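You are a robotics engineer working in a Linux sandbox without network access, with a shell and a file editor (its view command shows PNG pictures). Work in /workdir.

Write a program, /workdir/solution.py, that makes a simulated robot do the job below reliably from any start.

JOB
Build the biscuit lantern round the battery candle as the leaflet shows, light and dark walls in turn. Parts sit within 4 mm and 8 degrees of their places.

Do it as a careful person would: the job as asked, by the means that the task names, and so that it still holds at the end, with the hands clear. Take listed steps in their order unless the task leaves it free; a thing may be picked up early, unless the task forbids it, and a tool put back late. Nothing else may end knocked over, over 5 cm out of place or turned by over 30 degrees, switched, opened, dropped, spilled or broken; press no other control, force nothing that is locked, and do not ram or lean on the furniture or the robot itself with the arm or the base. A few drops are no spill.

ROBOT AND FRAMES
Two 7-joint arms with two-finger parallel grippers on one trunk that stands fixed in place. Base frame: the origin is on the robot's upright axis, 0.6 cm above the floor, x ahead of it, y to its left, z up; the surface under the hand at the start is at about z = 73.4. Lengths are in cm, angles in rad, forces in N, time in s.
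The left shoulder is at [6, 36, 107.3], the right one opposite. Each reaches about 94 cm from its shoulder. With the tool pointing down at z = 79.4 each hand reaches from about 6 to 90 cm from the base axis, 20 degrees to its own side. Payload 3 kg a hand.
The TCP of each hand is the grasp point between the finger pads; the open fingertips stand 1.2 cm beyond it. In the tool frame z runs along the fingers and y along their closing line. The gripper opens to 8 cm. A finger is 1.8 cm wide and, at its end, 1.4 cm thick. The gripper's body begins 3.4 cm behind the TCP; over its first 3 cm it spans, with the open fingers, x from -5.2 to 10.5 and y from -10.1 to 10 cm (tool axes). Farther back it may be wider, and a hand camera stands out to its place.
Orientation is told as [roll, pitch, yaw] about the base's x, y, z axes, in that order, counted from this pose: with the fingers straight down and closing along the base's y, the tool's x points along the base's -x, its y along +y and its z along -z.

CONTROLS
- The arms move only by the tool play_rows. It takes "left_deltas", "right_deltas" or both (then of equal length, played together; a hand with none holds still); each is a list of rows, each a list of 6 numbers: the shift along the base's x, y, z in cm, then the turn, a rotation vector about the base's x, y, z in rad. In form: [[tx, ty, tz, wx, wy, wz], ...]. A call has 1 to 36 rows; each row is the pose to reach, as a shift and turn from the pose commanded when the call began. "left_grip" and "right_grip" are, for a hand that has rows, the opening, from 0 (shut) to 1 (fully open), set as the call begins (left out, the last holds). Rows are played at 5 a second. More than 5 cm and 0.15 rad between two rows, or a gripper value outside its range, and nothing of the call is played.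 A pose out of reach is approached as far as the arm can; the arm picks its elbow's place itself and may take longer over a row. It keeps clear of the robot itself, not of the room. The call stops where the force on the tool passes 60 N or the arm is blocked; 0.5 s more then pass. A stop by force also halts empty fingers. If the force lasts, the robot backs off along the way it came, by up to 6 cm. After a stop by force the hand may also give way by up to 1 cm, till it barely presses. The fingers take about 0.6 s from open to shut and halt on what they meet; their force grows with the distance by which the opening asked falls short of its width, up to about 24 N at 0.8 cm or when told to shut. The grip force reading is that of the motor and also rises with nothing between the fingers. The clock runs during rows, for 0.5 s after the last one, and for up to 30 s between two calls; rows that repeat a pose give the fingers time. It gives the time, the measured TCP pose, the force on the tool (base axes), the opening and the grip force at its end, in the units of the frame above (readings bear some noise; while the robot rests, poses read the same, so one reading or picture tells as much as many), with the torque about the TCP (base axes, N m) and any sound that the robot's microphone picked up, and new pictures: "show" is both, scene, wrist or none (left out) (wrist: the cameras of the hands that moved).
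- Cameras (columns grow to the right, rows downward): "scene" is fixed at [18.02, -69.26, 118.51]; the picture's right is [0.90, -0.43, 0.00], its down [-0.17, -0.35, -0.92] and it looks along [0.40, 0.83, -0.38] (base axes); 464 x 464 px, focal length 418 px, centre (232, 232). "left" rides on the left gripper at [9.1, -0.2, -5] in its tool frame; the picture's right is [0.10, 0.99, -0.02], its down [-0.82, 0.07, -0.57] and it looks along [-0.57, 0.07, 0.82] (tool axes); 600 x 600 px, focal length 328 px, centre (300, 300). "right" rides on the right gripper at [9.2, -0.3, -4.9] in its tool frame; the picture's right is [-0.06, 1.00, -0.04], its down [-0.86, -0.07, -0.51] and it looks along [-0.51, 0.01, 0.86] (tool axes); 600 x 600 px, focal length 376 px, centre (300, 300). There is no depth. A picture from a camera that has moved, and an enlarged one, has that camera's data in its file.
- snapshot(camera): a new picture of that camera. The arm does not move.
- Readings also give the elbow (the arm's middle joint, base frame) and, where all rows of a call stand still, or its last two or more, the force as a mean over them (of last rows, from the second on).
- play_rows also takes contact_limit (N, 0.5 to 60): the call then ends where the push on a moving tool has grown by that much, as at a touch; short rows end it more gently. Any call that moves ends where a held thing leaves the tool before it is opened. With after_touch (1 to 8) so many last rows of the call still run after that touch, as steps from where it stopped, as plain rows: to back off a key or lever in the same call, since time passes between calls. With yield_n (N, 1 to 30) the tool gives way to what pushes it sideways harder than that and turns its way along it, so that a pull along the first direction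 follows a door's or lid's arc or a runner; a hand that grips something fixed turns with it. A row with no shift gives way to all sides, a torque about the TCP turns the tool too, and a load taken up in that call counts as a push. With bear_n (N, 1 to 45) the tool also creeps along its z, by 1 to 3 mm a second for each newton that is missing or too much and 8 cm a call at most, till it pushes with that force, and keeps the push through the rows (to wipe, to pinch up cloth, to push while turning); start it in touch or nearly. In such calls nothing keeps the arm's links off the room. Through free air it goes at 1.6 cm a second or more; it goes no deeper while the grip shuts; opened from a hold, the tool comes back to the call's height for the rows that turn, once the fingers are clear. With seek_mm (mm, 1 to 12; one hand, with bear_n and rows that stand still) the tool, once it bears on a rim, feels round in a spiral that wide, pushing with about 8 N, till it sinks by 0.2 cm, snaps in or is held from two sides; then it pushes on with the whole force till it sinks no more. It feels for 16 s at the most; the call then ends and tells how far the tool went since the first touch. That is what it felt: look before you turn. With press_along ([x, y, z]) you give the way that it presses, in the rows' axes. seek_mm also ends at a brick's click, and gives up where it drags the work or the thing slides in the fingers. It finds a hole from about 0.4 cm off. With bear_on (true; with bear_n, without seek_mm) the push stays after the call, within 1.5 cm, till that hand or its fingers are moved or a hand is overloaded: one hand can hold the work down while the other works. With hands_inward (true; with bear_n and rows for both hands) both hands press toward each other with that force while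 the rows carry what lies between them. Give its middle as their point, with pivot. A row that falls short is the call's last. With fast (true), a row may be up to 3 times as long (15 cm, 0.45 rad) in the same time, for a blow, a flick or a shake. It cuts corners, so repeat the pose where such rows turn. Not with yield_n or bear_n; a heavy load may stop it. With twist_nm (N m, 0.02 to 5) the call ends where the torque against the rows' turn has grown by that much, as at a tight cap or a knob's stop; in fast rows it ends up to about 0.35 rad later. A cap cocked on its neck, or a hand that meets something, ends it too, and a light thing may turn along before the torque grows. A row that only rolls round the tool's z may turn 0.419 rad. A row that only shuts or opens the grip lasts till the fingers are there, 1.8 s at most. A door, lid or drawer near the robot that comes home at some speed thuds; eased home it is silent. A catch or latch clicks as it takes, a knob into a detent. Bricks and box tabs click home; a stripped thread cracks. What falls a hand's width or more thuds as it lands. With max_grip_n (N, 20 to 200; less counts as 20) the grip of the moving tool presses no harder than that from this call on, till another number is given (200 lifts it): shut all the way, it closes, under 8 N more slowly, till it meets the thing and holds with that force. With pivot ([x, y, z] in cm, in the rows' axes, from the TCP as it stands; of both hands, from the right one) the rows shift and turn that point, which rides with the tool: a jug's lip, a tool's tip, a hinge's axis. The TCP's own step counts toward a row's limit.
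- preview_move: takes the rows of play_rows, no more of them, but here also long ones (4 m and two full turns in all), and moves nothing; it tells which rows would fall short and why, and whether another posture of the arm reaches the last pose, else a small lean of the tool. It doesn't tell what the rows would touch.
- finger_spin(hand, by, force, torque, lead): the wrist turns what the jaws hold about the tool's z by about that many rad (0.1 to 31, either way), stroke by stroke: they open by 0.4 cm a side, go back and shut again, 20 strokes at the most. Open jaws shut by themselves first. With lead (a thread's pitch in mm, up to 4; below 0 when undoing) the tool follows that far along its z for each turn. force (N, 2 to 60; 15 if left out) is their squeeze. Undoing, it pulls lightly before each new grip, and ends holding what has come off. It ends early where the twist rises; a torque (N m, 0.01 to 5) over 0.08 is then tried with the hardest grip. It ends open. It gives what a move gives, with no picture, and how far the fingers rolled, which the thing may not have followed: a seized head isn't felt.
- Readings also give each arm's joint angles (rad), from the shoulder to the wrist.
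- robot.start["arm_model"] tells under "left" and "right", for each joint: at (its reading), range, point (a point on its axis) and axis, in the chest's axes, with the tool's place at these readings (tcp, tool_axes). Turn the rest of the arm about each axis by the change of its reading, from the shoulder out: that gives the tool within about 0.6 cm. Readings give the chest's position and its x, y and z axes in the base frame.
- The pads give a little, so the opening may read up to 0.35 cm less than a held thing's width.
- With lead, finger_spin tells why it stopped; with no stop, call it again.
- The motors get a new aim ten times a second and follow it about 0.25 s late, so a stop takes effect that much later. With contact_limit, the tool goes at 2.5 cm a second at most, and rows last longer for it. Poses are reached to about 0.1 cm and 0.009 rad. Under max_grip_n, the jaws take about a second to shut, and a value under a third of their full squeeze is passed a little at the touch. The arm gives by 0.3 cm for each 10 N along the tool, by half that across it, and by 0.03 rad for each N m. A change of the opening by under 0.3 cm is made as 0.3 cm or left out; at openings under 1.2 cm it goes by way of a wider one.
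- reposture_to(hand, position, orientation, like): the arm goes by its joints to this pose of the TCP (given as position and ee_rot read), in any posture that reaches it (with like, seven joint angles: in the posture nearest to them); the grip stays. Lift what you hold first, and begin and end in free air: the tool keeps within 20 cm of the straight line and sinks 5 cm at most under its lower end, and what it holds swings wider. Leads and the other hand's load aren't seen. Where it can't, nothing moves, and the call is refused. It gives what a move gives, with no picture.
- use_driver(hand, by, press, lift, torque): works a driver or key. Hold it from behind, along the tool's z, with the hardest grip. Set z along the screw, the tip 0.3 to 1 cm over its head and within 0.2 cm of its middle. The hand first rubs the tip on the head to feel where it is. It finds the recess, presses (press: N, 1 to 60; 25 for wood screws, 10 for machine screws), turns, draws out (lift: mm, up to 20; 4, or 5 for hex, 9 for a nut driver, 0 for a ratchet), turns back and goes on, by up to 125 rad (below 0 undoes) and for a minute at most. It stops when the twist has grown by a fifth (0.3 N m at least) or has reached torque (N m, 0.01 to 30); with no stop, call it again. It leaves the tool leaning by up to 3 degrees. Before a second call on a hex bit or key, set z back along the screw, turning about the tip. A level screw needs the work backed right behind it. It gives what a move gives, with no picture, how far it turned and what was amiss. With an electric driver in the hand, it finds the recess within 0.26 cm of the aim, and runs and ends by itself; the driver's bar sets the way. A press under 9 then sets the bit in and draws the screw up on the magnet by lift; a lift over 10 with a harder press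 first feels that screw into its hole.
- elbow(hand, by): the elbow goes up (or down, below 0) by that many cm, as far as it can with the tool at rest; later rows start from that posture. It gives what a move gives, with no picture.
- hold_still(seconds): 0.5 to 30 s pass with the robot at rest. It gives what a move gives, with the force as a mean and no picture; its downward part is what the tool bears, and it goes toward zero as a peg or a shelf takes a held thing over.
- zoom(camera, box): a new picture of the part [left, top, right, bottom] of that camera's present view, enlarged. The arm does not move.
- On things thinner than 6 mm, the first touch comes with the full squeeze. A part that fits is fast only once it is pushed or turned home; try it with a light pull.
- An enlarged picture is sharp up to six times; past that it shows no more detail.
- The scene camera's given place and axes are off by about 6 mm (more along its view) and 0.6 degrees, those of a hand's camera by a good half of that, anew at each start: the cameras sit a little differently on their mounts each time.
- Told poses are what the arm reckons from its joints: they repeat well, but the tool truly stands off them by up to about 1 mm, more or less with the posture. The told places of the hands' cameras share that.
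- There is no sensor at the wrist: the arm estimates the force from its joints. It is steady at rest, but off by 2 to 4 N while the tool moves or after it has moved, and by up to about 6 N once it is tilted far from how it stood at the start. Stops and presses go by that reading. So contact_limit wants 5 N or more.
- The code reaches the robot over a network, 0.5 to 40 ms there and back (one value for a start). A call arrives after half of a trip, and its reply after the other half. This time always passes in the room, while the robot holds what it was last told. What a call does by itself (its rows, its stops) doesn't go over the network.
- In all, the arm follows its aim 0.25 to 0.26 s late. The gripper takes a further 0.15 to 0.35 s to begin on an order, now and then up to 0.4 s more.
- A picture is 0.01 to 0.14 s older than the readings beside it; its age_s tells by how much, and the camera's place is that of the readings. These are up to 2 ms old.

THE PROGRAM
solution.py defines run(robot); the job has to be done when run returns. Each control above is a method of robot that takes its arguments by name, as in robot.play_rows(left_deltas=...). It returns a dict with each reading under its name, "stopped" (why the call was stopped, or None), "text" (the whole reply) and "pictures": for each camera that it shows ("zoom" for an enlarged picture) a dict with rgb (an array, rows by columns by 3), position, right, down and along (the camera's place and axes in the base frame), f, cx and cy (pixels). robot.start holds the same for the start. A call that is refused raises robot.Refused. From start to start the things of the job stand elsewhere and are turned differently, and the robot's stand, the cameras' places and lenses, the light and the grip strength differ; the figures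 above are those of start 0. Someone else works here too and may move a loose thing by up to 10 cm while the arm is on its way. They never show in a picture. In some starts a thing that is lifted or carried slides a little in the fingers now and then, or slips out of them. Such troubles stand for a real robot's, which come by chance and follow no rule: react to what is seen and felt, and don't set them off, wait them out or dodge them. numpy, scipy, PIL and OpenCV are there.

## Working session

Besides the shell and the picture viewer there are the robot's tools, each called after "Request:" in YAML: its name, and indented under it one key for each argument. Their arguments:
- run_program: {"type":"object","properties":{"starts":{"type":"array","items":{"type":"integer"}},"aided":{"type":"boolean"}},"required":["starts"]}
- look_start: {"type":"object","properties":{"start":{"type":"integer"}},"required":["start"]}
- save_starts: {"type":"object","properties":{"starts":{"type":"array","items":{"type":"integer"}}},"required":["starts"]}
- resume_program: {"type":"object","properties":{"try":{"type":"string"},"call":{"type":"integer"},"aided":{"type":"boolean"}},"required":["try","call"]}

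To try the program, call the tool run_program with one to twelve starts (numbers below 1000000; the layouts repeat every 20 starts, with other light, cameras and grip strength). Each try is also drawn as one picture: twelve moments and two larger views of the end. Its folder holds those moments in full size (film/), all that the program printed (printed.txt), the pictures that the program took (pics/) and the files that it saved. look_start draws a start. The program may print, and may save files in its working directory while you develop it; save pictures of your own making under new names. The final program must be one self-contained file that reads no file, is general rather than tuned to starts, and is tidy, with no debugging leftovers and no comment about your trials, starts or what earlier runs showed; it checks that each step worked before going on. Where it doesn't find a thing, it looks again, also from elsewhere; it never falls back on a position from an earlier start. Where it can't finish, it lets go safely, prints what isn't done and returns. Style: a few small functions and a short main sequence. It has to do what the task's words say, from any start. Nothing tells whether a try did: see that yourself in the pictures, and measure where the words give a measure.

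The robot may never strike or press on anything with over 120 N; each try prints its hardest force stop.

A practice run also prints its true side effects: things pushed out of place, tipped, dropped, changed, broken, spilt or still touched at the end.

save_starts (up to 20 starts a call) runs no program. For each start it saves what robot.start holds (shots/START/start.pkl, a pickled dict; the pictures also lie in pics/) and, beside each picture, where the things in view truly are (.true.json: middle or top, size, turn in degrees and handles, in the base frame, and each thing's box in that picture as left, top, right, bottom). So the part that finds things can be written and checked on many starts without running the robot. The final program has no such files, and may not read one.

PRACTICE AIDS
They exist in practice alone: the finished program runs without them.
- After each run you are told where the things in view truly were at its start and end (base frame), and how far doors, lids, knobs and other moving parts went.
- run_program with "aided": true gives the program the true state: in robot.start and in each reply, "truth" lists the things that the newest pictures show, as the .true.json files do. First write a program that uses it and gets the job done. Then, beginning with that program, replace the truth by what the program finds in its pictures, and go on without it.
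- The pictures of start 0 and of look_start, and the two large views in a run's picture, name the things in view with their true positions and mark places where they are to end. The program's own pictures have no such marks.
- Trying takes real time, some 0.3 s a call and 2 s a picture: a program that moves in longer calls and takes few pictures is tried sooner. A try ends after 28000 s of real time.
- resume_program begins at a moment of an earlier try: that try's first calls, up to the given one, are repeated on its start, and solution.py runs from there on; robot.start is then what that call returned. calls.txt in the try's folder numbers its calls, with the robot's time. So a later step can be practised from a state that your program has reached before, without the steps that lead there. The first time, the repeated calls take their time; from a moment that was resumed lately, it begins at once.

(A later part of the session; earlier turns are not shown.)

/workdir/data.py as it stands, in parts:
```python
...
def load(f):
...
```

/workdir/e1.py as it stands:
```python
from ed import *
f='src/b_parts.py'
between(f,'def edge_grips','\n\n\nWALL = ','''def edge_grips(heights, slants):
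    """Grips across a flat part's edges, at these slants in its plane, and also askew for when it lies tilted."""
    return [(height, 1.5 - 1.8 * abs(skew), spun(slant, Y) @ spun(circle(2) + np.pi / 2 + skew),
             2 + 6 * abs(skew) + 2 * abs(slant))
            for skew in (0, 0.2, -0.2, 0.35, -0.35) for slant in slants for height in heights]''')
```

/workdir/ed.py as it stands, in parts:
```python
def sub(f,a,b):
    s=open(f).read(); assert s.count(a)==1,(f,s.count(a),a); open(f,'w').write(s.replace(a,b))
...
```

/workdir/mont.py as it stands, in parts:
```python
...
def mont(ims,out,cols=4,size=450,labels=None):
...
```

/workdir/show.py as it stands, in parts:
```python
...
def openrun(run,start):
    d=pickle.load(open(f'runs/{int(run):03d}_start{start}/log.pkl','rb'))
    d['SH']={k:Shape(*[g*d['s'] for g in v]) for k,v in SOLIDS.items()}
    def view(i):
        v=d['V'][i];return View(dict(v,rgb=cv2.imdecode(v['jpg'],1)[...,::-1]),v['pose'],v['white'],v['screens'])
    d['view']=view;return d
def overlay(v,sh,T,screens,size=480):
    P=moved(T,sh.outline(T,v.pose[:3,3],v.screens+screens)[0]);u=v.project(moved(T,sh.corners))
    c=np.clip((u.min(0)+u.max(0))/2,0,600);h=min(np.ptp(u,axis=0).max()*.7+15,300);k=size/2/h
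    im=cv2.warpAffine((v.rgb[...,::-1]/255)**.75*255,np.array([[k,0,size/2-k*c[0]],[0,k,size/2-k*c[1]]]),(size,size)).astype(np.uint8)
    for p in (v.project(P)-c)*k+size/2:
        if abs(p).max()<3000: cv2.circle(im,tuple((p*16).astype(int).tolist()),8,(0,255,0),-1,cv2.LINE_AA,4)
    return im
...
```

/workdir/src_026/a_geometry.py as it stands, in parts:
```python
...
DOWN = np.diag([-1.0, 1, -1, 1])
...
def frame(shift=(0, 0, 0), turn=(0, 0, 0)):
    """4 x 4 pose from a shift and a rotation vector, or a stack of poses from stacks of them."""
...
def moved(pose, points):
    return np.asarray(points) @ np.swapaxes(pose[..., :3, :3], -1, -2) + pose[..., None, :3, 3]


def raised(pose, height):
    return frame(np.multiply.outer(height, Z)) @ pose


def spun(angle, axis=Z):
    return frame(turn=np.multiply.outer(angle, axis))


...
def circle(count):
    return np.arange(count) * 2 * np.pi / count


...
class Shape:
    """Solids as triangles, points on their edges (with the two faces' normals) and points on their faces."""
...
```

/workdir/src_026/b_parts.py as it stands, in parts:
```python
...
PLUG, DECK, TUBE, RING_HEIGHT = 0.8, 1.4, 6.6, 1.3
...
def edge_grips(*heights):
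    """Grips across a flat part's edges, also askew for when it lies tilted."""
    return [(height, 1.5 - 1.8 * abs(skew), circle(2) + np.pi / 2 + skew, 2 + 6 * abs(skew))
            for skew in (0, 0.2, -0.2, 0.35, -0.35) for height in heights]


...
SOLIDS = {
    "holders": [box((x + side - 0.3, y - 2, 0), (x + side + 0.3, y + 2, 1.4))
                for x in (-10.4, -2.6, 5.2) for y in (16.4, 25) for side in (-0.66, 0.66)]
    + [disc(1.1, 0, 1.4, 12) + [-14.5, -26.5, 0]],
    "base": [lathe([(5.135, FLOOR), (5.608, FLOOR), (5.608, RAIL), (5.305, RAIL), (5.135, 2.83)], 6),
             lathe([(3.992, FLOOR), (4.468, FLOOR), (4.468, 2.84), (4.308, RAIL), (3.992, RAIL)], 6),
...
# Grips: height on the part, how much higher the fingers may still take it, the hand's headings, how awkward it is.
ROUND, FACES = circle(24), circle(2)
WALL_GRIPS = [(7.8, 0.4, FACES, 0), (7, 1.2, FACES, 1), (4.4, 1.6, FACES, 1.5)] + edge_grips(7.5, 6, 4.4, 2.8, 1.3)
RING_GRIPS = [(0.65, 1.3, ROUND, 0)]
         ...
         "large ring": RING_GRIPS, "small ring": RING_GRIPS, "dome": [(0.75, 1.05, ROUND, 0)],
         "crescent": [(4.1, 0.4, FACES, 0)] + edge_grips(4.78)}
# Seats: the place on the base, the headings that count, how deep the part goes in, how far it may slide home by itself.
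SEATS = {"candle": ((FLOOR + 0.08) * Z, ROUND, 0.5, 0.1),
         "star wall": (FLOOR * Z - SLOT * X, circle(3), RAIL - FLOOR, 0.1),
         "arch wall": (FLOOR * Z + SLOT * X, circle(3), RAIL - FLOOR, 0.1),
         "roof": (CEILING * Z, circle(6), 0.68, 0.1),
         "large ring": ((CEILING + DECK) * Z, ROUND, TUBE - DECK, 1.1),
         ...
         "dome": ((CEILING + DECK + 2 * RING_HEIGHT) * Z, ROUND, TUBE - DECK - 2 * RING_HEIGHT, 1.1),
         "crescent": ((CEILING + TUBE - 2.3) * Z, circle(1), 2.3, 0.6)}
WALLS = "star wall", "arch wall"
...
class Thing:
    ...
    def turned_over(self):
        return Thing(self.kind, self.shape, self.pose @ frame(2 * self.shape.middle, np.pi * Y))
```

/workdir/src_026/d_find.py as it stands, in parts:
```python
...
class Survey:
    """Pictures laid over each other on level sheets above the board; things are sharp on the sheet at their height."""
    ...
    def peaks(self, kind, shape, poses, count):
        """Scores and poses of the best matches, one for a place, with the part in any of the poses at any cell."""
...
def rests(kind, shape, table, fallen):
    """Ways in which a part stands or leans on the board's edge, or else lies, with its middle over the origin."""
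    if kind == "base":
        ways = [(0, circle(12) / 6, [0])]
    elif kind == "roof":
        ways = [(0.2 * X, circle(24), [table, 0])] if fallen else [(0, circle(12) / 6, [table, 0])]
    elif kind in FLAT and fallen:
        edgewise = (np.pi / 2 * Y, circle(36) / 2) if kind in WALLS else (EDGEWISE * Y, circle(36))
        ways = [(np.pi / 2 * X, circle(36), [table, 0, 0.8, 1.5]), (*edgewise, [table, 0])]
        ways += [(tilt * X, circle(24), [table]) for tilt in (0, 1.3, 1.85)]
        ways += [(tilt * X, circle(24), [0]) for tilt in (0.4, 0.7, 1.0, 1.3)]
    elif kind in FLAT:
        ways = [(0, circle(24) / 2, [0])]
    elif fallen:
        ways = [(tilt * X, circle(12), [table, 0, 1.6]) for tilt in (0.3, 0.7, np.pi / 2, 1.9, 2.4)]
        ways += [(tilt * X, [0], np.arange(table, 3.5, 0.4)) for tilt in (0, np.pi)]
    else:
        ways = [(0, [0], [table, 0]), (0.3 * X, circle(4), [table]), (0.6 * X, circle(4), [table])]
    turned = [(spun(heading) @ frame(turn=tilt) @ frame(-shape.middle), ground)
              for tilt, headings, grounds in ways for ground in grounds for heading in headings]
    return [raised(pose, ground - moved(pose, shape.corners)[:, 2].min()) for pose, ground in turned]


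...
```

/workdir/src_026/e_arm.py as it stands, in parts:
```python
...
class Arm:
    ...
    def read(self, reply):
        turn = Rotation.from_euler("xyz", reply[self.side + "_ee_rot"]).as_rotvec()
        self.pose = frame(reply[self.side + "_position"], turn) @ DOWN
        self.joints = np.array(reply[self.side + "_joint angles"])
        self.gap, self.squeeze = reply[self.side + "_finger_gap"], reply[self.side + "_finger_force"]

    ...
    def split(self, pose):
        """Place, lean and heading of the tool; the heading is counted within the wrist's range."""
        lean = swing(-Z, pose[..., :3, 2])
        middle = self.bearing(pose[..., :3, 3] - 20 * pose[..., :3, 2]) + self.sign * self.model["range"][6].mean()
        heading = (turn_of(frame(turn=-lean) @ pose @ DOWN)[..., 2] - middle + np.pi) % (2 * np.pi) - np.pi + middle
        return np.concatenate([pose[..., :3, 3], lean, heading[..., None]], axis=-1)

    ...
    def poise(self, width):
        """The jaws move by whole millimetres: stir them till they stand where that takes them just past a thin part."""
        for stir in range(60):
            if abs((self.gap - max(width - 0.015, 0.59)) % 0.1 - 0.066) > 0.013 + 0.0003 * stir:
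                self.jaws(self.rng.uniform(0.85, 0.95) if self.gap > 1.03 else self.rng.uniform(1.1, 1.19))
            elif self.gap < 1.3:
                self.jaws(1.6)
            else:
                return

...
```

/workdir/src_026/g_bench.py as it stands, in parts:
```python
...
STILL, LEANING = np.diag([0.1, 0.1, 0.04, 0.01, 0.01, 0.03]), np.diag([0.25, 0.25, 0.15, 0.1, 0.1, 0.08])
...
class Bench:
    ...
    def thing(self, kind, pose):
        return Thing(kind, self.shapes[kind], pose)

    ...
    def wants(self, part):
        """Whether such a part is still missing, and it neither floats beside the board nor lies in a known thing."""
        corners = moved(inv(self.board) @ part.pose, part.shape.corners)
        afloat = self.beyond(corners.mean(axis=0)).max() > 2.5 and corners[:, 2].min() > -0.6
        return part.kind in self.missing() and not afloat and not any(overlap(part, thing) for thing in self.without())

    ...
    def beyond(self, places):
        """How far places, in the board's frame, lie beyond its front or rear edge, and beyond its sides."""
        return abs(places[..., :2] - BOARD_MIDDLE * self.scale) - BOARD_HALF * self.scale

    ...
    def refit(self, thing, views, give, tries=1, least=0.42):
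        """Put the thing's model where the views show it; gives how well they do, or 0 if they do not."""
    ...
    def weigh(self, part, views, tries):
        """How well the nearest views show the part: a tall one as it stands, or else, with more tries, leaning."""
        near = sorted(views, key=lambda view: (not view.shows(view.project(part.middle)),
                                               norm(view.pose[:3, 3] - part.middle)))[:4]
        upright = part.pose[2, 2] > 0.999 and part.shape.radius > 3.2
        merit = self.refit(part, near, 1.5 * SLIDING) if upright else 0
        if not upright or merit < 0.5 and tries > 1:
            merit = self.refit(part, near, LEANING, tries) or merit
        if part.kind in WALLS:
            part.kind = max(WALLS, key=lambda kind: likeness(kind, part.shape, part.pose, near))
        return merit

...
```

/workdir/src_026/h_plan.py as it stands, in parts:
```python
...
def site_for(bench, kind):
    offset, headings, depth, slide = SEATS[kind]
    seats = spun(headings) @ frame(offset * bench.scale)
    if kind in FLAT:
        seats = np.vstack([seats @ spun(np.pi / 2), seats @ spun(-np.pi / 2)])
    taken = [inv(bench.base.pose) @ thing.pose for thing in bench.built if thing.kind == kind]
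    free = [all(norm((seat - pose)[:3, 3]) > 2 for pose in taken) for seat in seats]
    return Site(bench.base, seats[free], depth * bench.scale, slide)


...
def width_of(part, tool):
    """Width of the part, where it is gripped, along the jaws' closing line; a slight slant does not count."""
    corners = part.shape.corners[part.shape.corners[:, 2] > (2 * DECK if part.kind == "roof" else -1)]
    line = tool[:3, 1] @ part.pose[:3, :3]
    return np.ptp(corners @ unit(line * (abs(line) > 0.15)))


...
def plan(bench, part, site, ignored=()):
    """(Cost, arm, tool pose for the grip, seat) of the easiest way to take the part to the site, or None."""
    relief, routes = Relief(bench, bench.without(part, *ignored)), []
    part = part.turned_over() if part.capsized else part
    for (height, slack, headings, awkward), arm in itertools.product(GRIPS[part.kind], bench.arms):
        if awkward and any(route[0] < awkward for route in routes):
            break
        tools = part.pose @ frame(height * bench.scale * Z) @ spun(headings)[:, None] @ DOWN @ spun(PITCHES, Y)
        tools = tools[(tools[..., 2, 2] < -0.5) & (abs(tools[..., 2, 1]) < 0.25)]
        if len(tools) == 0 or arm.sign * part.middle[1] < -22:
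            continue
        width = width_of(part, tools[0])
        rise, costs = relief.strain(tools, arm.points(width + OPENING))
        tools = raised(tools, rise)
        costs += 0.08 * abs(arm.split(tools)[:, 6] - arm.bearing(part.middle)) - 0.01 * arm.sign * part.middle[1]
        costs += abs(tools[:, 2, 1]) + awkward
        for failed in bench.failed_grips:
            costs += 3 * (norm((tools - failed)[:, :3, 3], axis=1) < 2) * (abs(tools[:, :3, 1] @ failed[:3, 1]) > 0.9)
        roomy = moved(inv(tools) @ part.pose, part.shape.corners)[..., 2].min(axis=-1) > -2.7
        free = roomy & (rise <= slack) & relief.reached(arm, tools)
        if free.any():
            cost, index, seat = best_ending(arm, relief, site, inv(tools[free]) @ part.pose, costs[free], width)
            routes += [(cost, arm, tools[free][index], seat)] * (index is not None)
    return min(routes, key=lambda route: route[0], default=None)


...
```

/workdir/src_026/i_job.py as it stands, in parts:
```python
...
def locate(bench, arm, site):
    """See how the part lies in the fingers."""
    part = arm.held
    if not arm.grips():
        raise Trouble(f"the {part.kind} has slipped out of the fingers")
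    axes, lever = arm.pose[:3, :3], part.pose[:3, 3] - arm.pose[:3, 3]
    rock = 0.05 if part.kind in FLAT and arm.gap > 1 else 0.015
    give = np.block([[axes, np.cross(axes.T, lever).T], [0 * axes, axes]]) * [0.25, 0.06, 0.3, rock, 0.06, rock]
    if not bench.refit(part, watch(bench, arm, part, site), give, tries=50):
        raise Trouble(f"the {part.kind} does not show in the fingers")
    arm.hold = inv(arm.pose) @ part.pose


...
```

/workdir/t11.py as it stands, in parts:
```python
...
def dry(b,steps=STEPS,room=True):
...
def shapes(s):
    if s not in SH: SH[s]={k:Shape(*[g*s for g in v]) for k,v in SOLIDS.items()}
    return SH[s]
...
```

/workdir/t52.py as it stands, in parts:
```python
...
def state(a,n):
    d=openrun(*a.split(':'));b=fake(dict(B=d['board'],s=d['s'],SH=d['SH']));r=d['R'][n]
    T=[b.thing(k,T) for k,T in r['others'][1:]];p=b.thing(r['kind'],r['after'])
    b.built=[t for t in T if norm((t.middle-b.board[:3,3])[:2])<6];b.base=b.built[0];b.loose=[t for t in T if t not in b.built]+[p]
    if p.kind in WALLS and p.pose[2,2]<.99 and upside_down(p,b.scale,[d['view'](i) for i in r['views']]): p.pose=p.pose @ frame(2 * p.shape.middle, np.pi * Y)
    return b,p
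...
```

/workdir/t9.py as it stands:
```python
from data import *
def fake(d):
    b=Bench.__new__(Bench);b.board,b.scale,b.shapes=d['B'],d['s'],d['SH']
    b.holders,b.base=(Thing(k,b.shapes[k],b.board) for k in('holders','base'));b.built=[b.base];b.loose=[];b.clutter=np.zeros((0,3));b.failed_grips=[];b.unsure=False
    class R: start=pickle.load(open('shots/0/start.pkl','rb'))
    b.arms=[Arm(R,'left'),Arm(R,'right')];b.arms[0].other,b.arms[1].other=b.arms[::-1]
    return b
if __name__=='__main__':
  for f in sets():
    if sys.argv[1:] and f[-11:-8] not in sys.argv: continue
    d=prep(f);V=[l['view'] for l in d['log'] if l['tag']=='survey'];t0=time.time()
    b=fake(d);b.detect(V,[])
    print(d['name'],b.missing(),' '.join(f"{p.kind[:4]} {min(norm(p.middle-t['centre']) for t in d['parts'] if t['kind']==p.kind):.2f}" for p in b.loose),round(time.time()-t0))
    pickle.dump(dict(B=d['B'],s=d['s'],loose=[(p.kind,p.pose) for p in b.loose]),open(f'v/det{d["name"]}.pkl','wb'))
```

```bash
cd /workdir && cp -r src /tmp/src_before && cat >> e1.py <<'E'
sub(f,'ROUND, FACES = circle(24), circle(2)','ROUND, FACES = spun(circle(24)), spun(circle(2))')
sub(f,'(4.4, 1.6, FACES, 1.5)] + edge_grips(7.5, 6, 4.4, 2.8, 1.3)','(4.4, 1.6, FACES, 1.5),\n              *edge_grips([7.5, 6, 4.4, 2.8, 1.3], [0])]')
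sub(f,'[(4.1, 0.4, FACES, 0)] + edge_grips(4.78)}','[(4.1, 0.4, FACES, 0), *edge_grips([4.78], [0, 0.4, -0.4, 0.8, -0.8])]}')
s=open(f).read();i=s.index('# Seats');j=s.index('WALLS = ')
t=s[i:j].replace('ROUND','24').replace('circle(3)','3').replace('circle(6)','6').replace('circle(1)','1').replace('the headings that count','how many headings count')
open(f,'w').write(s[:i]+t+s[j:])
f='src/h_plan.py'
sub(f,'seats = spun(headings) @ frame','seats = spun(circle(headings)) @ frame')
sub(f,'''awkward for route in routes):
            break''','''awkward for route in routes):
            continue''')
sub(f,'@ spun(headings)[:, None] @ DOWN','@ headings[:, None] @ DOWN')
sub(f,'(2 * DECK if part.kind == "roof" else -1)','(2 * DECK if part.kind in ("roof", "crescent") else -1)')
sub('src/e_arm.py','(self.gap - max(width - 0.015, 0.59))','(self.gap - max(width - 0.02, 0.59))')
sub('src/d_find.py','for tilt in (0.4, 0.7, 1.0, 1.3)]','for tilt in (0.4, 0.7, 1.0, 1.3, 1.85)]')
E
python3 e1.py && ./build.sh && sed -n 42,75p src/b_parts.py && export OMP_NUM_THREADS=1 && (timeout 550 python3 t35.py crescent 0 30 > /tmp/a.txt 2>&1 & timeout 550 python3 t41.py 26:832 237; wait; cat /tmp/a.txt | cut -c1-200)
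```

```text
    "candle": [lathe([(0, 0), (1.8, 0), (1.8, 1.74), (1.72, 1.82), (0, 1.82)]),
               lathe([(0, 1.82), (0.22, 1.82), (0.4, 2.4), (0.28, 2.95), (0.05, 3.5), (0, 3.5)], 12)],
    "star wall": WALL,
    "arch wall": WALL,
    "roof": [disc(5.99, PLUG, DECK, 6), disc(4.3, 0, PLUG, 6),
             lathe([(0.35, DECK), (0.7, DECK), (0.7, 6.48), (0.58, TUBE), (0.43, TUBE), (0.35, 6.5)], 20)],
    "large ring": ring(2.8),
    "small ring": ring(2.1),
    "dome": [lathe([(0.83, 0), (1.66, 0), (1.77, 0.55), (1.73, 1.15), (1.48, 1.75), (1.1, 2.2), (0.83, 2.2)])],
    "crescent": crescent(),
}
# Colour of a face that looks up: log of green against white, of red against green, of green against blue.
TONES = {"base": (-0.1, 0.02, 0.02), "candle": (-0.18, 0.03, 0.05), "star wall": (-0.45, 0.28, 0.67),
         "arch wall": (-1.33, 0.43, 0.45), "roof": (-0.44, 0.25, 0.64), "large ring": (-1.37, 0.43, 0.43),
         "small ring": (-0.4, 0.25, 0.64), "dome": (-0.47, 0.35, -0.08), "crescent": (-0.29, 0.26, 1.22)}
# Grips: height on the part, how much higher the fingers may still take it, the hand's headings, how awkward it is.
ROUND, FACES = spun(circle(24)), spun(circle(2))
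WALL_GRIPS = [(7.8, 0.4, FACES, 0), (7, 1.2, FACES, 1), (4.4, 1.6, FACES, 1.5),
              *edge_grips([7.5, 6, 4.4, 2.8, 1.3], [0])]
RING_GRIPS = [(0.65, 1.3, ROUND, 0)]
GRIPS = {"candle": [(1.9, 0.6, ROUND, 0), (2.3, 0.2, ROUND, 0), (0.9, 0.4, ROUND, 0)],
         "star wall": WALL_GRIPS, "arch wall": WALL_GRIPS, "roof": [(4.6, 1.0, ROUND, 0)],
         "large ring": RING_GRIPS, "small ring": RING_GRIPS, "dome": [(0.75, 1.05, ROUND, 0)],
         "crescent": [(4.1, 0.4, FACES, 0), *edge_grips([4.78], [0, 0.4, -0.4, 0.8, -0.8])]}
# Seats: the place on the base, how many headings count, how deep the part goes in, how far it may slide home by itself.
SEATS = {"candle": ((FLOOR + 0.08) * Z, 24, 0.5, 0.1),
         "star wall": (FLOOR * Z - SLOT * X, 3, RAIL - FLOOR, 0.1),
         "arch wall": (FLOOR * Z + SLOT * X, 3, RAIL - FLOOR, 0.1),
         "roof": (CEILING * Z, 6, 0.68, 0.1),
         "large ring": ((CEILING + DECK) * Z, 24, TUBE - DECK, 1.1),
         "small ring": ((CEILING + DECK + RING_HEIGHT) * Z, 24, TUBE - DECK - RING_HEIGHT, 1.1),
         "dome": ((CEILING + DECK + 2 * RING_HEIGHT) * Z, 24, TUBE - DECK - 2 * RING_HEIGHT, 1.1),
         "crescent": ((CEILING + TUBE - 2.3) * Z, 1, 2.3, 0.6)}
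WALLS = "star wall", "arch wall"
237 [] ['crescent'] 4.4489426612854
0 100 11 [-16. -29.] 108 cr:r45/45E$5.8
1 101 11 [-16. -25.] -93 cr:r35/58E$5.6
2 102 11 [-17. -30.] 6 cr:r54/56E$8.3
3 103 11 [-16. -23.] -13 cr:r54/36E$4.6
4 104 11 [-14. -19.] -105 cr:r34/58E$5.4
5 105 11 [-14. -30.] 133 cr:r45/45E$5.7
6 106 11 [-12. -28.] 159 cr:r45/45E$5.3
7 107 11 [-16. -22.] -125 ASIDE(cr:r0/0E$3.8L) cr:r45/45E$4.7
8 108 11 [-18. -24.] 10 cr:l54/36E$5.2
10 110 11 [-11. -23.] 175 cr:r45/45E$4.8
11 111 11 [-12. -21.] -100 cr:r45/45E$4.5
12 113 11 [-18. -29.] 64 cr:r45/45E$5.4
13 114 11 [-13. -29.] 170 cr:r54/36E$5.8
14 115 11 [-17. -25.] -98 cr:r35/58E$5.6
15 116 11 [-14. -22.] -164 cr:r35/58E$5.5
16 117 11 [-10. -24.] -164 cr:r45/45E$4.3
17 118 11 [-15. -22.] -117 cr:r45/45E$4.4
18 100 11 [-19. -23.] -51 cr:r54/36E$4.5
19 101 11 [-17. -30.] 70 cr:r35/55E$5.7
20 102 11 [-17. -26.] -46 cr:r54/36E$4.5
21 103 11 [-12. -23.] -179 cr:r45/45E$4.7
22 104 11 [-15. -19.] -80 cr:r34/58E$5.5
23 105 11 [-14. -28.] 143 cr:r45/45E$5.6
24 106 11 [-15. -27.] 138 cr:r45/49E$6.6
25 107 11 [-18. -26.] 40 cr:l45/45E$5.6
26 108 11 [-17. -25.] 20 cr:l54/36E$5.4
28 110 11 [ -8. -22.] -158 cr:r35/58E$5.4
29 111 11 [-14. -21.] -65 cr:r45/45E$4.5
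```

```bash
cd /workdir && export OMP_NUM_THREADS=1; cat t60.py; cat t41.py; grep -n "survey#" runs/026_start832/log.txt | tail -40 | cut -c1-170; python3 t60.py 26:832 237
```

```text
from show import *
from t9 import fake
d=openrun(*sys.argv.pop(1).split(":"))
for n in map(int,sys.argv[1:]):
    r=d['R'][n];b=fake(dict(B=d['board'],s=d['s'],SH=d['SH']))
    b.built=[b.thing(k,T) for k,T in r['built']];b.base=b.built[0];V=[d['view'](i) for i in r['views']]
    S=Survey(V,b.board);k='crescent'
    for sc,T in S.peaks(k,b.shapes[k],rests(k,b.shapes[k],-1.2*b.scale,True),3):
        p=b.thing(k,T);m0=p.middle;t0=T[2,:3];m=b.weigh(p,V,12)
        print(n,len(V),round(float(sc),2),m0,t0,'->',round(m,2),p.middle,p.pose[2,:3],b.wants(p))
from show import *
from t9 import fake
d=openrun(*sys.argv.pop(1).split(":"))
def setup(n):
    r=d['R'][n];b=fake(dict(B=d['board'],s=d['s'],SH=d['SH']))
    b.built=[b.thing(k,T) for k,T in r['built']];b.base=b.built[0]
    b.loose=[b.thing(k,T) for k,T in r['known']]
    return b,[d['view'](i) for i in r['views']],[b.thing(k,T) for k,T in r['guesses']]
for n in map(int,sys.argv[1:]):
    b,V,G=setup(n);t0=time.time();b.detect(V,G)
    print(n,[(p.kind[:5],*p.middle.round(1).tolist(),int(np.degrees(np.arccos(min(1,p.pose[2,2]))))) for p in b.loose],b.missing(),time.time()-t0)
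    pickle.dump([(p.kind,p.pose) for p in b.loose],open(f'v/l405_{n}.pkl','wb'))
4:  88.2 c53 survey#1 [('arch ', 51.8, 35.5, 80.3, 0), ('star ', 61.3, 34.2, 80.3, 0), ('star ', 58.2, 27.2, 80.3, 0), ('candl', 52.8, 1.5, 77.7, 1), ('star ', 66.2, 36.8
395: 947.2 c638 survey#230 [(8,)] MISSING ['crescent']
396: 968.7 c646 survey#231 [('cresc', 52.6, -15.9, 76.2, 89), (3,)]  []
411:1071.1 c716 survey#236 [(8,)] MISSING ['crescent']
412:1094.5 c724 survey#237 [(3,)] MISSING ['crescent']
413:1111.6 c730 survey#238 [(3,)] MISSING ['crescent']
414:1131.7 c738 survey#239 [(3,)] MISSING ['crescent']
415:1151.0 c746 survey#240 [(3,)] MISSING ['crescent']
416:1170.5 c754 survey#241 [(3,)] MISSING ['crescent']
418:1207.8 c778 survey#242 [(8,)] MISSING ['crescent']
419:1229.9 c786 survey#243 [(3,)] MISSING ['crescent']
421:1251.2 c795 survey#244 [(3,)] MISSING ['crescent']
422:1270.7 c803 survey#245 [(3,)] MISSING ['crescent']
424:1308.3 c827 survey#246 [(8,)] MISSING ['crescent']
426:1347.5 c851 survey#247 [(8,)] MISSING ['crescent']
427:1369.1 c859 survey#248 [(3,)] MISSING ['crescent']
429:1406.7 c883 survey#249 [(8,)] MISSING ['crescent']
430:1429.2 c891 survey#250 [(3,)] MISSING ['crescent']
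432:1466.7 c915 survey#251 [(8,)] MISSING ['crescent']
434:1504.6 c939 survey#252 [(8,)] MISSING ['crescent']
435:1526.0 c947 survey#253 [(3,)] MISSING ['crescent']
437:1563.4 c971 survey#254 [('cresc', 61.1, 13.4, 79.0, 0), (8,)]  []
452:1607.9 c1000 survey#256 [(8,)] MISSING ['crescent']
454:1645.4 c1024 survey#257 [(8,)] MISSING ['crescent']
455:1664.1 c1030 survey#258 [(3,)] MISSING ['crescent']
237 3 0.29 [ 52.78 -15.45  76.28] [0. 1. 0.] -> 0.49 [ 52.72 -15.49  76.54] [ 0.01  1.   -0.01] False
237 3 0.09 [ 55.92 -14.28  77.1 ] [ 0.    0.96 -0.28] -> 0 [ 55.92 -14.28  77.1 ] [ 0.    0.96 -0.28] True
237 3 0.07 [ 55.27 -13.31  76.28] [0. 1. 0.] -> 0 [ 55.27 -13.31  76.28] [0. 1. 0.] True
```

```bash
cd /workdir && export OMP_NUM_THREADS=1; cat show.py; ls runs/026_start832; sed -n 385,412p runs/026_start832/log.txt | cut -c1-220
```

```text
from data import *
def openrun(run,start):
    d=pickle.load(open(f'runs/{int(run):03d}_start{start}/log.pkl','rb'))
    d['SH']={k:Shape(*[g*d['s'] for g in v]) for k,v in SOLIDS.items()}
    def view(i):
        v=d['V'][i];return View(dict(v,rgb=cv2.imdecode(v['jpg'],1)[...,::-1]),v['pose'],v['white'],v['screens'])
    d['view']=view;return d
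def overlay(v,sh,T,screens,size=480):
    P=moved(T,sh.outline(T,v.pose[:3,3],v.screens+screens)[0]);u=v.project(moved(T,sh.corners))
    c=np.clip((u.min(0)+u.max(0))/2,0,600);h=min(np.ptp(u,axis=0).max()*.7+15,300);k=size/2/h
    im=cv2.warpAffine((v.rgb[...,::-1]/255)**.75*255,np.array([[k,0,size/2-k*c[0]],[0,k,size/2-k*c[1]]]),(size,size)).astype(np.uint8)
    for p in (v.project(P)-c)*k+size/2:
        if abs(p).max()<3000: cv2.circle(im,tuple((p*16).astype(int).tolist()),8,(0,255,0),-1,cv2.LINE_AA,4)
    return im
if __name__=='__main__':
    ims=[];lab=[]
    for a in sys.argv[1:]:
        if ':' in a: d=openrun(*a.split(':'));nm=a;continue
        r=d['R'][int(a)]
        for i in r['views']:
            v=d['view'](i)
            if r['kind']=='survey': ims.append(draw(v,[(d['SH'][k],T) for k,T in r['others'][2:]]))
            else: ims.append(overlay(v,d['SH'][r['kind']],r['after'],[moved(T,d['SH'][k].triangles) for k,T in r['others']]))
            lab.append(f"{nm} #{a} {r['kind']} {r.get('q',0):.2f}")
    mont(ims,'v/a.jpg',min(4,len(ims)),400,lab)
calls.txt
film
film.png
log.pkl
log.txt
pics
printed.txt
solution.py
 870.1 c571   play right {'contact_limit': 9} miss [0.04 -0.02 -0.02 | 0.0 0.1 0.0] gap 1.64 0.1 F [-0.2  1.2 -0.5] 
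 870.1 c572    fit#228 crescent q0.94 col0.62 n1 [0.00 -0.01 -0.00 | 0.0 -0.2 0.2] 
 870.1 c572    fit#229 crescent q0.91 col0.63 n1 [0.00 0.01 0.00 | -0.0 0.1 -0.1] 
 873.5 c573   play right {'contact_limit': 9} miss [-0.02 -0.04 0.01 | 0.0 0.1 0.0] gap 1.64 0.1 F [0.8 0.  0.4] 
 877.6 c577   feel 1.64 0.1
 883.1 c582   feel 0.7 0.0
 906.9 c606   feel 1.64 0.1
 912.1 c611   feel 0.62 0.1
 914.6 c613 PINCH 0.68 0.86 0.1 False 41s
 915.5 c614 TROUBLE the grip on the crescent failed
 947.2 c638 survey#230 [(8,)] MISSING ['crescent']
 968.7 c646 survey#231 [('cresc', 52.6, -15.9, 76.2, 89), (3,)]  []
 968.7 c646 plan crescent cost 4.76 right [ 54.15 -15.01  77.55  -0.38   0.68   0.     0.51] [62.15 11.13 94.91  0.05 -0.79  0.    0.06] 0.1s
 986.4 c654 scan#232 1500
 993.8 c658    fit#233 crescent q0.93 col0.43 n1 [-0.00 -0.03 0.08 | -0.0 -0.7 0.1] 
 993.8 c658 plan crescent cost 4.70 right [ 54.14 -15.04  77.54  -0.38   0.67   0.     0.51] [62.25 11.12 94.92  0.05 -0.79  0.    0.06] 0.1s
1004.2 c661   play right {'contact_limit': 9} miss [-0.02 -0.03 0.03 | 0.1 0.1 0.1] gap 4.91 0.1 F [0.6 0.5 0.9] 
1004.2 c662    fit#234 crescent q0.80 col0.44 n1 [-0.04 -0.03 0.03 | 0.1 -0.2 0.1] 
1004.2 c662    fit#235 crescent q0.92 col0.44 n1 [0.03 0.02 -0.00 | -0.1 0.0 -0.1] 
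1006.1 c663   play right {'contact_limit': 9} miss [-0.02 -0.02 -0.02 | 0.1 0.1 0.1] gap 4.91 0.0 F [0.  0.8 1.5] 
1013.6 c670   feel 3.94 1.3
1021.1 c677   feel 3.9 2.7
1021.1 c677 PINCH 3.94 3.9 3.4 True 15s
1022.6 c678 INJECT DROP crescent drop
1027.3 c682 TROUBLE injected
1040.7 c694   feel 4.21 0.0
1071.1 c716 survey#236 [(8,)] MISSING ['crescent']
1094.5 c724 survey#237 [(3,)] MISSING ['crescent']
```

```bash
cd /workdir && export OMP_NUM_THREADS=1; cat > t69.py <<'E'
from show import *
from t9 import fake
d=openrun(26,832);r=d['R'][237];b=fake(dict(B=d['board'],s=d['s'],SH=d['SH']))
b.built=[b.thing(k,T) for k,T in r['built']];b.base=b.built[0];V=[d['view'](i) for i in r['views']]
S=Survey(V,b.board);k='crescent'
sc,T=S.peaks(k,b.shapes[k],rests(k,b.shapes[k],-1.2*b.scale,True),1)[0]
ims=[];lab=[]
p=b.thing(k,T);m=b.weigh(p,V,1);print(m,p.middle,p.pose[2,:3],b.wants(p))
for v in V: ims.append(overlay(v,p.shape,p.pose,[]));lab.append('flat')
M=frame(p.shape.middle)
for a in(-.4,-.3,-.2,.2,.3,.4):
    p=b.thing(k,T@M@spun(a,X)@inv(M));p.pose=raised(p.pose,b.board[2,3]-moved(p.pose,p.shape.corners)[:,2].min());t0=p.pose[2,:3];m=b.weigh(p,V,3);print(a,t0,m,p.middle,p.pose[2,:3],b.wants(p))
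for v in V: ims.append(overlay(v,Shape(SOLIDS['holders'][-1]*b.scale),b.board,[]));lab.append('holder')
mont(ims,'v/a.jpg',3,400,lab)
E
python3 t69.py
```

```text
0.4864608467878833 [ 52.72 -15.49  76.54] [ 0.01  1.   -0.01] False
-0.4 [0.   0.92 0.39] 0.4583664700951606 [ 52.77 -15.49  76.4 ] [-0.01  1.    0.07] False
-0.3 [0.   0.96 0.3 ] 0.4603391694768761 [ 52.76 -15.49  76.42] [-0.02  1.    0.06] False
-0.2 [0.   0.98 0.2 ] 0.48076608596048476 [ 52.75 -15.49  76.44] [0.01 1.   0.04] False
0.2 [ 0.    0.98 -0.2 ] 0.6709072267637025 [ 52.62 -15.53  77.03] [ 0.01  0.97 -0.25] True
0.3 [ 0.    0.96 -0.3 ] 0.6783474988071013 [ 52.63 -15.54  77.07] [ 0.01  0.96 -0.28] True
0.4 [ 0.    0.92 -0.39] 0.6495202275283337 [ 52.62 -15.53  77.14] [ 0.    0.95 -0.32] True
```

View /workdir/v/a.jpg

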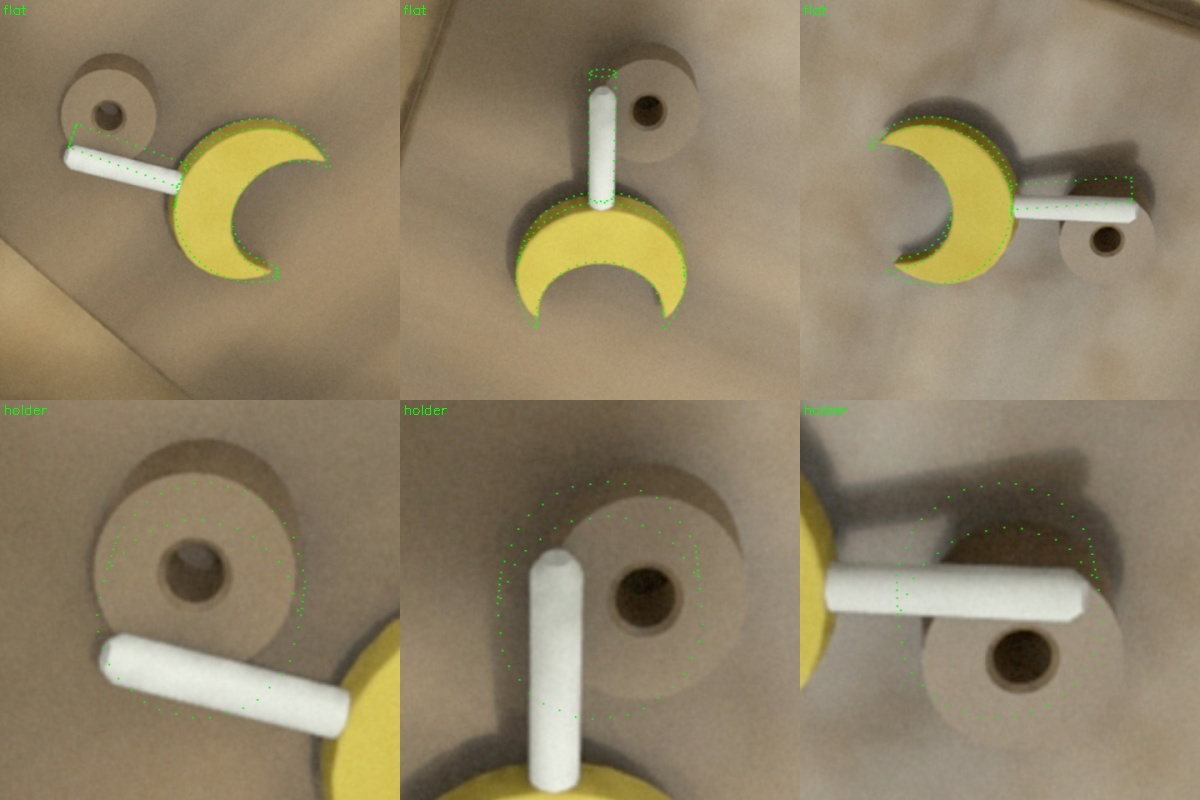

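```bash
cd /workdir && export OMP_NUM_THREADS=1; cat > e2.py <<'E'
from ed import *
sub('src/b_parts.py','''        return Thing(self.kind, self.shape, self.pose @ frame(2 * self.shape.middle, np.pi * Y))
''','''        return Thing(self.kind, self.shape, self.pose @ frame(2 * self.shape.middle, np.pi * Y))

    def give(self, pivot, amounts):
        """Six twists (columns) that shift it along the pivot's axes and turn it about them by these amounts."""
        axes, lever = pivot[:3, :3], (self.pose - pivot)[:3, 3]
        return np.block([[axes, np.cross(axes.T, lever).T], [0 * axes, axes]]) * amounts
''')
sub('src/i_job.py','''    axes, lever = arm.pose[:3, :3], part.pose[:3, 3] - arm.pose[:3, 3]
''','')
sub('src/i_job.py','np.block([[axes, np.cross(axes.T, lever).T], [0 * axes, axes]]) * [0.25, 0.06, 0.3, rock, 0.06, rock]','part.give(arm.pose, [0.25, 0.06, 0.3, rock, 0.06, rock])')
sub('src/g_bench.py','''            merit = self.refit(part, near, LEANING, tries) or merit
''','''            merit = self.refit(part, near, LEANING, tries) or merit
        if 0 < merit < 0.55 and tries > 1 and part.pose[2, 2] < 0.85:
            merit = self.refit(part, near, part.give(frame(part.middle), [0.3] * 3 + [0.17] * 3), 2 * tries)
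''')
sub('src/g_bench.py','a tall one as it stands, or else, with more tries, leaning."""','a tall one as it stands; with more tries, leaning or tipped."""')
E
python3 e2.py; ./build.sh; python3 t41.py 26:832 237 238 239 240 241 243 244 245 248 250 253 258
```

```text
237 [('cresc', 52.6, -15.5, 77.1, 105)] [] 1.1847870349884033
238 [] ['crescent'] 4.390820264816284
239 [] ['crescent'] 4.094160556793213
240 [] ['crescent'] 4.602971076965332
241 [] ['crescent'] 4.3737499713897705
243 [] ['crescent'] 3.9187746047973633
244 [] ['crescent'] 4.105440139770508
245 [] ['crescent'] 4.442781448364258
248 [] ['crescent'] 4.3669092655181885
250 [] ['crescent'] 4.118135452270508
253 [('cresc', 52.7, -15.6, 77.0, 105)] [] 1.434884786605835
258 [] ['crescent'] 4.1255598068237305
```

```bash
cd /workdir && export OMP_NUM_THREADS=1; cat t63.py; grep -n "crescent" runs/026_start824/log.txt | tail -n +2 | head -24 | cut -c1-200; cat t11.py
```

```text
from t11 import *
import t11
from t52 import state,openrun
t11.ALL=True
for a,n in ('25:805',241),('25:808',234),('25:814',355),('25:812',232):
    b,p=state(a,n);d=openrun(*a.split(':'));assert p.kind=='crescent',p.kind
    sc=[r for r in d['R'][:n] if r['kind']=='scan']
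    if sc:
        P=sc[-1]['points'];keep=b.beyond(moved(inv(b.board),P))[:,1]>1.2
        keep&=cKDTree(moved(p.pose,p.shape.points)/[1,1,2]).query(P/[1,1,2])[0]>1;b.clutter=P[keep]
    r=plan(b,p,site_for(b,'crescent'))
    if r:
        c,arm,tool,seat=r;hold=inv(tool)@p.pose;end=raised(b.base.pose@seat@inv(hold),2.2);arm.aim=raised(tool,10)
        print(a,arm.side,arm.split(end),arm.other.split(outlook(b,arm,p,end,hold)))
    dry(b,['crescent'],False);print(a,*out)
405:1029.9 c677 TROUBLE the crescent has moved
407:1071.5 c702 survey#207 [('small', 46.9, -16.9, 75.2, 1), ('dome', 50.3, 11.8, 75.6, 1), (8,)] MISSING ['crescent']
481:1217.9 c797 plan crescent None 0.0s
484:1247.2 c812    fit#257 crescent q0.92 col0.77 n1 [-0.01 0.01 -0.07 | 1.8 -0.9 0.4] 
485:1247.2 c812 plan crescent None 0.0s
486:1247.2 c812 plan crescent None 0.0s
487:1247.2 c812 plan crescent None 0.0s
488:1247.2 c812 plan crescent None 0.0s
489:1247.2 c812 plan crescent None 0.0s
490:1247.2 c812 plan crescent None 0.0s
491:1247.2 c812 plan crescent None 0.0s
492:1247.2 c812 plan crescent None 0.0s
493:1247.2 c812 plan crescent None 0.0s
494:1247.2 c812 plan crescent None 0.0s
495:1247.2 c812 TROUBLE the crescent cannot be gripped where it is
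497:1279.3 c836 plan crescent None 0.0s
499:1307.2 c850    fit#260 crescent q0.92 col0.77 n1 [0.01 -0.02 0.05 | -1.5 0.6 0.6] 
500:1307.2 c850 plan crescent None 0.0s
501:1307.2 c850 plan crescent None 0.0s
502:1307.2 c850 plan crescent None 0.0s
503:1307.2 c850 plan crescent None 0.0s
504:1307.2 c850 plan crescent None 0.0s
505:1307.2 c850 plan crescent None 0.0s
506:1307.2 c850 plan crescent None 0.0s
import data as D
from t9 import *
out=[]
ln=lambda T:int(round(np.degrees(np.arccos(min(1,-T[2,2])))))
def carry(b,part,site,r,views):
    c,arm,tool,seat=r;hold=inv(tool)@part.pose;end=site.bearer.pose@seat@inv(hold)
    arm.aim=raised(tool,10);o=outlook(b,arm,part,raised(end,site.depth),hold)
    s=f"{part.kind[:2]}:{arm.side[0]}{ln(tool)}/{ln(end)}"+('E' if part.kind in FLAT and width_of(part,tool)>2 else '')+('!W' if norm(o-arm.other.home)<1 else '')+(f'${c:.1f}' if c>2 else '')
    if not site.depth: s='ASIDE('+s+('L' if seat[2,2]<.5 else '')+')'
    if not site.depth or c>2 or '!' in s or ALL: out.append(s)
    part.pose=site.bearer.pose@seat
ALL=False
D.carry=carry;D.inspect=lambda *a:[];D.stand_back=lambda *a:None
class Stop(Exception): pass
def stop(*a): raise Stop
def dry(b,steps=STEPS,room=True):
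    out.clear();D.print=lambda *a:out.append(str(a[0]).upper());D.survey=lambda *a:None
    for k in ("roof", "large ring", "small ring", "dome")*room: persist(b,make_room,k,3)
    b.unsure=False
    D.survey=stop
    try:
        for k in steps:
            if not persist(b,add,k,12): raise Stop
    except (Stop,Trouble): out.append('FAILED');return False
    return True
SH={}
def shapes(s):
    if s not in SH: SH[s]={k:Shape(*[g*s for g in v]) for k,v in SOLIDS.items()}
    return SH[s]
def settle(b,kind,xy,heading):
    e=b.beyond(np.array(xy));i=e.argmax();T=frame([*xy,0])@spun(heading);r=b.shapes[kind].corners[:,0].max()
    if e[i]>r-.3: return raised(T,-1.2*b.scale)
    if e[i]>0:
        n=np.eye(3)[i]*np.sign(xy[i]-BOARD_MIDDLE[i]);a=np.arcsin(min(.65,1.2/(r+e[i])));p=np.r_[xy,0]-e[i]*n
        return frame(p,a*np.cross(Z,n))@frame(-p)@T
    return T
def clear(b,t,gap):
    P=moved(t.pose,t.shape.corners if 'wall' not in t.kind else t.shape.points[::5])[:,:2]
    return all(cKDTree(moved(o.pose,o.shape.points)[:,:2]).query(P)[0].min()>(gap if o.kind!='holders' else .1) for o in b.without())
def synth(seed):
    g=np.random.default_rng(seed);s=g.choice([.925,.96,1.]);U=g.uniform
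    b=fake(dict(B=frame([U(58,77),U(-6,20),U(73.7,75.7)],U(-.13,.13)*Z),s=s,SH=shapes(s)))
    def put(kind,f,gap):
        while True:
            t=b.thing(kind,b.board@f())
            if clear(b,t,gap) and t.middle[0]<89: return b.loose.append(t)
    for i,(x,y) in enumerate([(x,y) for x in(-10.4,-2.6,5.2) for y in(16.4,25)]):
        put(g.permutation(b.missing()[1:7-i])[0] if 0 else str(g.choice([k for k in b.missing() if 'wall' in k])),lambda:frame([s*x+U(-2.7,2.7),s*y+U(-2.3,2.3),0])@spun(np.pi/2+U(-.35,.35)),1)
    put('roof',lambda:frame([s*7+U(-5,4),-23*s+U(-7,7),0])@spun(U(0,6)),.8)
    put('crescent',lambda:frame([-15*s+U(-3,3),-26*s+U(-3,3),0])@spun(U(0,6)),.8)
    for k in 'candle','large ring','small ring','dome': put(k,lambda:settle(b,k,[s*U(-21.5,16.5),s*U(-33,28)],U(0,6)),.8)
    return b
def where(b): return ' '.join(f"{p.kind[:2]}({q[0]:.0f},{q[1]:.0f})" for p in b.loose if 'wall' not in p.kind for q in moved(inv(b.board),[p.middle]))
if __name__=='__main__':
  for n in range(int(sys.argv[1]),int(sys.argv[2])):
    if 100<=n<120:
        if not glob.glob(f'v/det{n}.pkl'): continue
        d=pickle.load(open(f'v/det{n}.pkl','rb'));d['SH']=shapes(d['s']);b=fake(d);b.loose=[b.thing(k,T) for k,T in d['loose']]
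    else: b=synth(n)
    w=where(b);ok=dry(b)
    if out: print(n,*out,'' if ok else f'{b.board[:2,3].round()} {w}',flush=True)
```

```bash
cd /workdir && export OMP_NUM_THREADS=1; cat > t70.py <<'E'
from t11 import *
import t11
from t52 import state,openrun
t11.ALL=True
for a,n in ('26:824',257),('26:824',260),('26:832',233),('25:805',241),('25:808',234),('25:814',355),('25:812',232):
    b,p=state(a,n);d=openrun(*a.split(':'));assert p.kind=='crescent',p.kind
    sc=[r for r in d['R'][:n] if r['kind']=='scan']
    if sc:
        P=sc[-1]['points'];keep=b.beyond(moved(inv(b.board),P))[:,1]>1.2
        keep&=cKDTree(moved(p.pose,p.shape.points)/[1,1,2]).query(P/[1,1,2])[0]>1;b.clutter=P[keep]
    if '832' in a: p.pose=pickle.load(open('v/l405_237.pkl','rb'))[0][1]
    t=time.time();dry(b,['crescent'],False);print(a,*out,round(time.time()-t,1))
E
python3 t70.py; sed -n 388,408p runs/026_start824/log.txt | cut -c1-200; grep -n "survey#" runs/026_start824/log.txt | head -5 | cut -c1-600
```

```text
26:824 ASIDE(cr:r18/11E$6.0L) cr:l35/58E$5.9 2.0
26:824 cr:r32/64E$8.4 0.3
26:832 cr:r50/58E$6.0 0.7
25:805 cr:l12/55 0.2
25:808 cr:l13/55 0.2
25:814 cr:r13/55 0.2
25:812 ASIDE(cr:r2/15E$4.2L) cr:r35/58E$5.5 2.8
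 999.0 c662    fit#195 base q0.77 col0.22 n1 [0.03 0.01 0.00 | 0.0 0.0 -0.1] 
 999.0 c662    fit#196 roof q0.82 col0.36 n1 [-0.03 -0.01 -0.01 | 0.0 -0.0 0.1] 
 999.0 c662    fit#197 large ring q0.72 col0.15 n1 [0.04 0.02 -0.04 | -0.3 -0.3 -0.0] 
 999.0 c662   slip [-0.04 0.00 0.04 | 0.4 -0.1 0.0]
1002.4 c666    fit#198 roof q0.80 col0.47 n1 [-0.01 0.02 0.01 | -0.1 -0.0 0.1] 
1002.4 c666    fit#199 roof q0.77 col0.47 n1 [0.03 -0.03 -0.01 | 0.1 -0.0 0.1] 
1002.4 c666    fit#200 base q0.76 col0.21 n1 [0.02 0.01 0.01 | 0.0 0.0 0.0] 
1002.4 c666    fit#201 roof q0.77 col0.47 n1 [-0.02 -0.00 -0.01 | -0.0 -0.0 -0.1] 
1002.4 c666    fit#202 large ring q0.87 col0.21 n1 [-0.04 -0.02 0.04 | 0.4 0.4 0.4] 
1002.4 c666 SEATED large ring [0.00 -0.04 0.04 | -0.2 0.5 0.4]
1004.6 c667 plan small ring cost 0.88 right [ 46.88 -16.98  75.96  -0.01   0.     0.     2.03] [65.29  0.23 87.65 -0.    0.    0.    0.44] 0.4s
1017.3 c673    fit#203 small ring q0.93 col0.82 n1 [-0.02 -0.00 0.04 | 0.9 -0.2 -1.6] 
1017.3 c673 plan small ring cost 0.87 right [ 46.86 -16.98  75.92   0.    -0.     0.     2.  ] [65.3   0.22 87.57 -0.    0.    0.    0.44] 0.4s
1029.9 c676   play right {'contact_limit': 9} miss [0.01 0.04 -0.01 | 0.1 -0.0 0.1] gap 4.9 0.1 F [-0.5 -2.1  0.8] 
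1029.9 c677    fit#204 small ring q0.91 col0.42 n1 [0.03 -0.01 -0.03 | -0.3 -0.1 -0.0] 
1029.9 c677    fit#205 small ring q0.92 col0.54 n1 [-0.02 0.02 -0.02 | -0.1 -0.1 -0.1] 
1029.9 c677 survey#206 [(1,)] MISSING ['crescent']
1029.9 c677 TROUBLE the crescent has moved
1061.5 c694 REPOSTURE right [0.483, -0.695, -0.63, 2.592, -0.422, 1.178, 0.143] [-0.213, -0.562, -0.005, 2.613, -0.002, 1.089, -0.22] None
1071.5 c702 survey#207 [('small', 46.9, -16.9, 75.2, 1), ('dome', 50.3, 11.8, 75.6, 1), (8,)] MISSING ['crescent']
1094.7 c710 survey#208 [('cresc', 47.7, -22.1, 75.8, 87), (3,)]  []
3:  85.9 c52 survey#1 [('small', 46.9, -17.0, 75.3, 1), ('roof', 71.8, -20.4, 77.7, 0), ('cresc', 50.6, -20.3, 77.5, 0), ('dome', 50.3, 11.8, 75.6, 1), ('candl', 59.8, 13.3, 76.2, 2), ('star ', 54.8, 15.5, 78.6, 0), ('large', 49.9, -30.3, 74.1, 1), ('star ', 62.4, 22.9, 78.6, 0), ('star ', 72.3, 22.9, 78.6, 0), ('arch ', 55.6, 25.5, 78.7, 0), ('arch ', 69.1, 14.6, 78.6, 0), (8,)] MISSING ['arch wall']
4: 114.8 c60 survey#2 [('arch ', 64.2, 15.4, 78.7, 0), (3,)]  []
37: 213.5 c129 survey#12 [('roof', 71.8, -20.4, 77.7, 0), ('small', 46.9, -17.0, 75.2, 0), ('cresc', 50.6, -20.3, 77.5, 0), ('star ', 54.8, 15.5, 78.6, 0), ('dome', 50.3, 11.8, 75.6, 2), ('candl', 59.8, 13.4, 76.2, 1), ('arch ', 56.1, -17.6, 74.8, 89), ('large', 49.9, -30.3, 74.1, 2), ('star ', 62.4, 22.9, 78.6, 0), ('star ', 72.3, 22.9, 78.6, 0), ('arch ', 69.1, 14.6, 78.6, 1), ('arch ', 55.6, 25.4, 78.6, 0), (8,)]  []
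404:1029.9 c677 survey#206 [(1,)] MISSING ['crescent']
407:1071.5 c702 survey#207 [('small', 46.9, -16.9, 75.2, 1), ('dome', 50.3, 11.8, 75.6, 1), (8,)] MISSING ['crescent']
```

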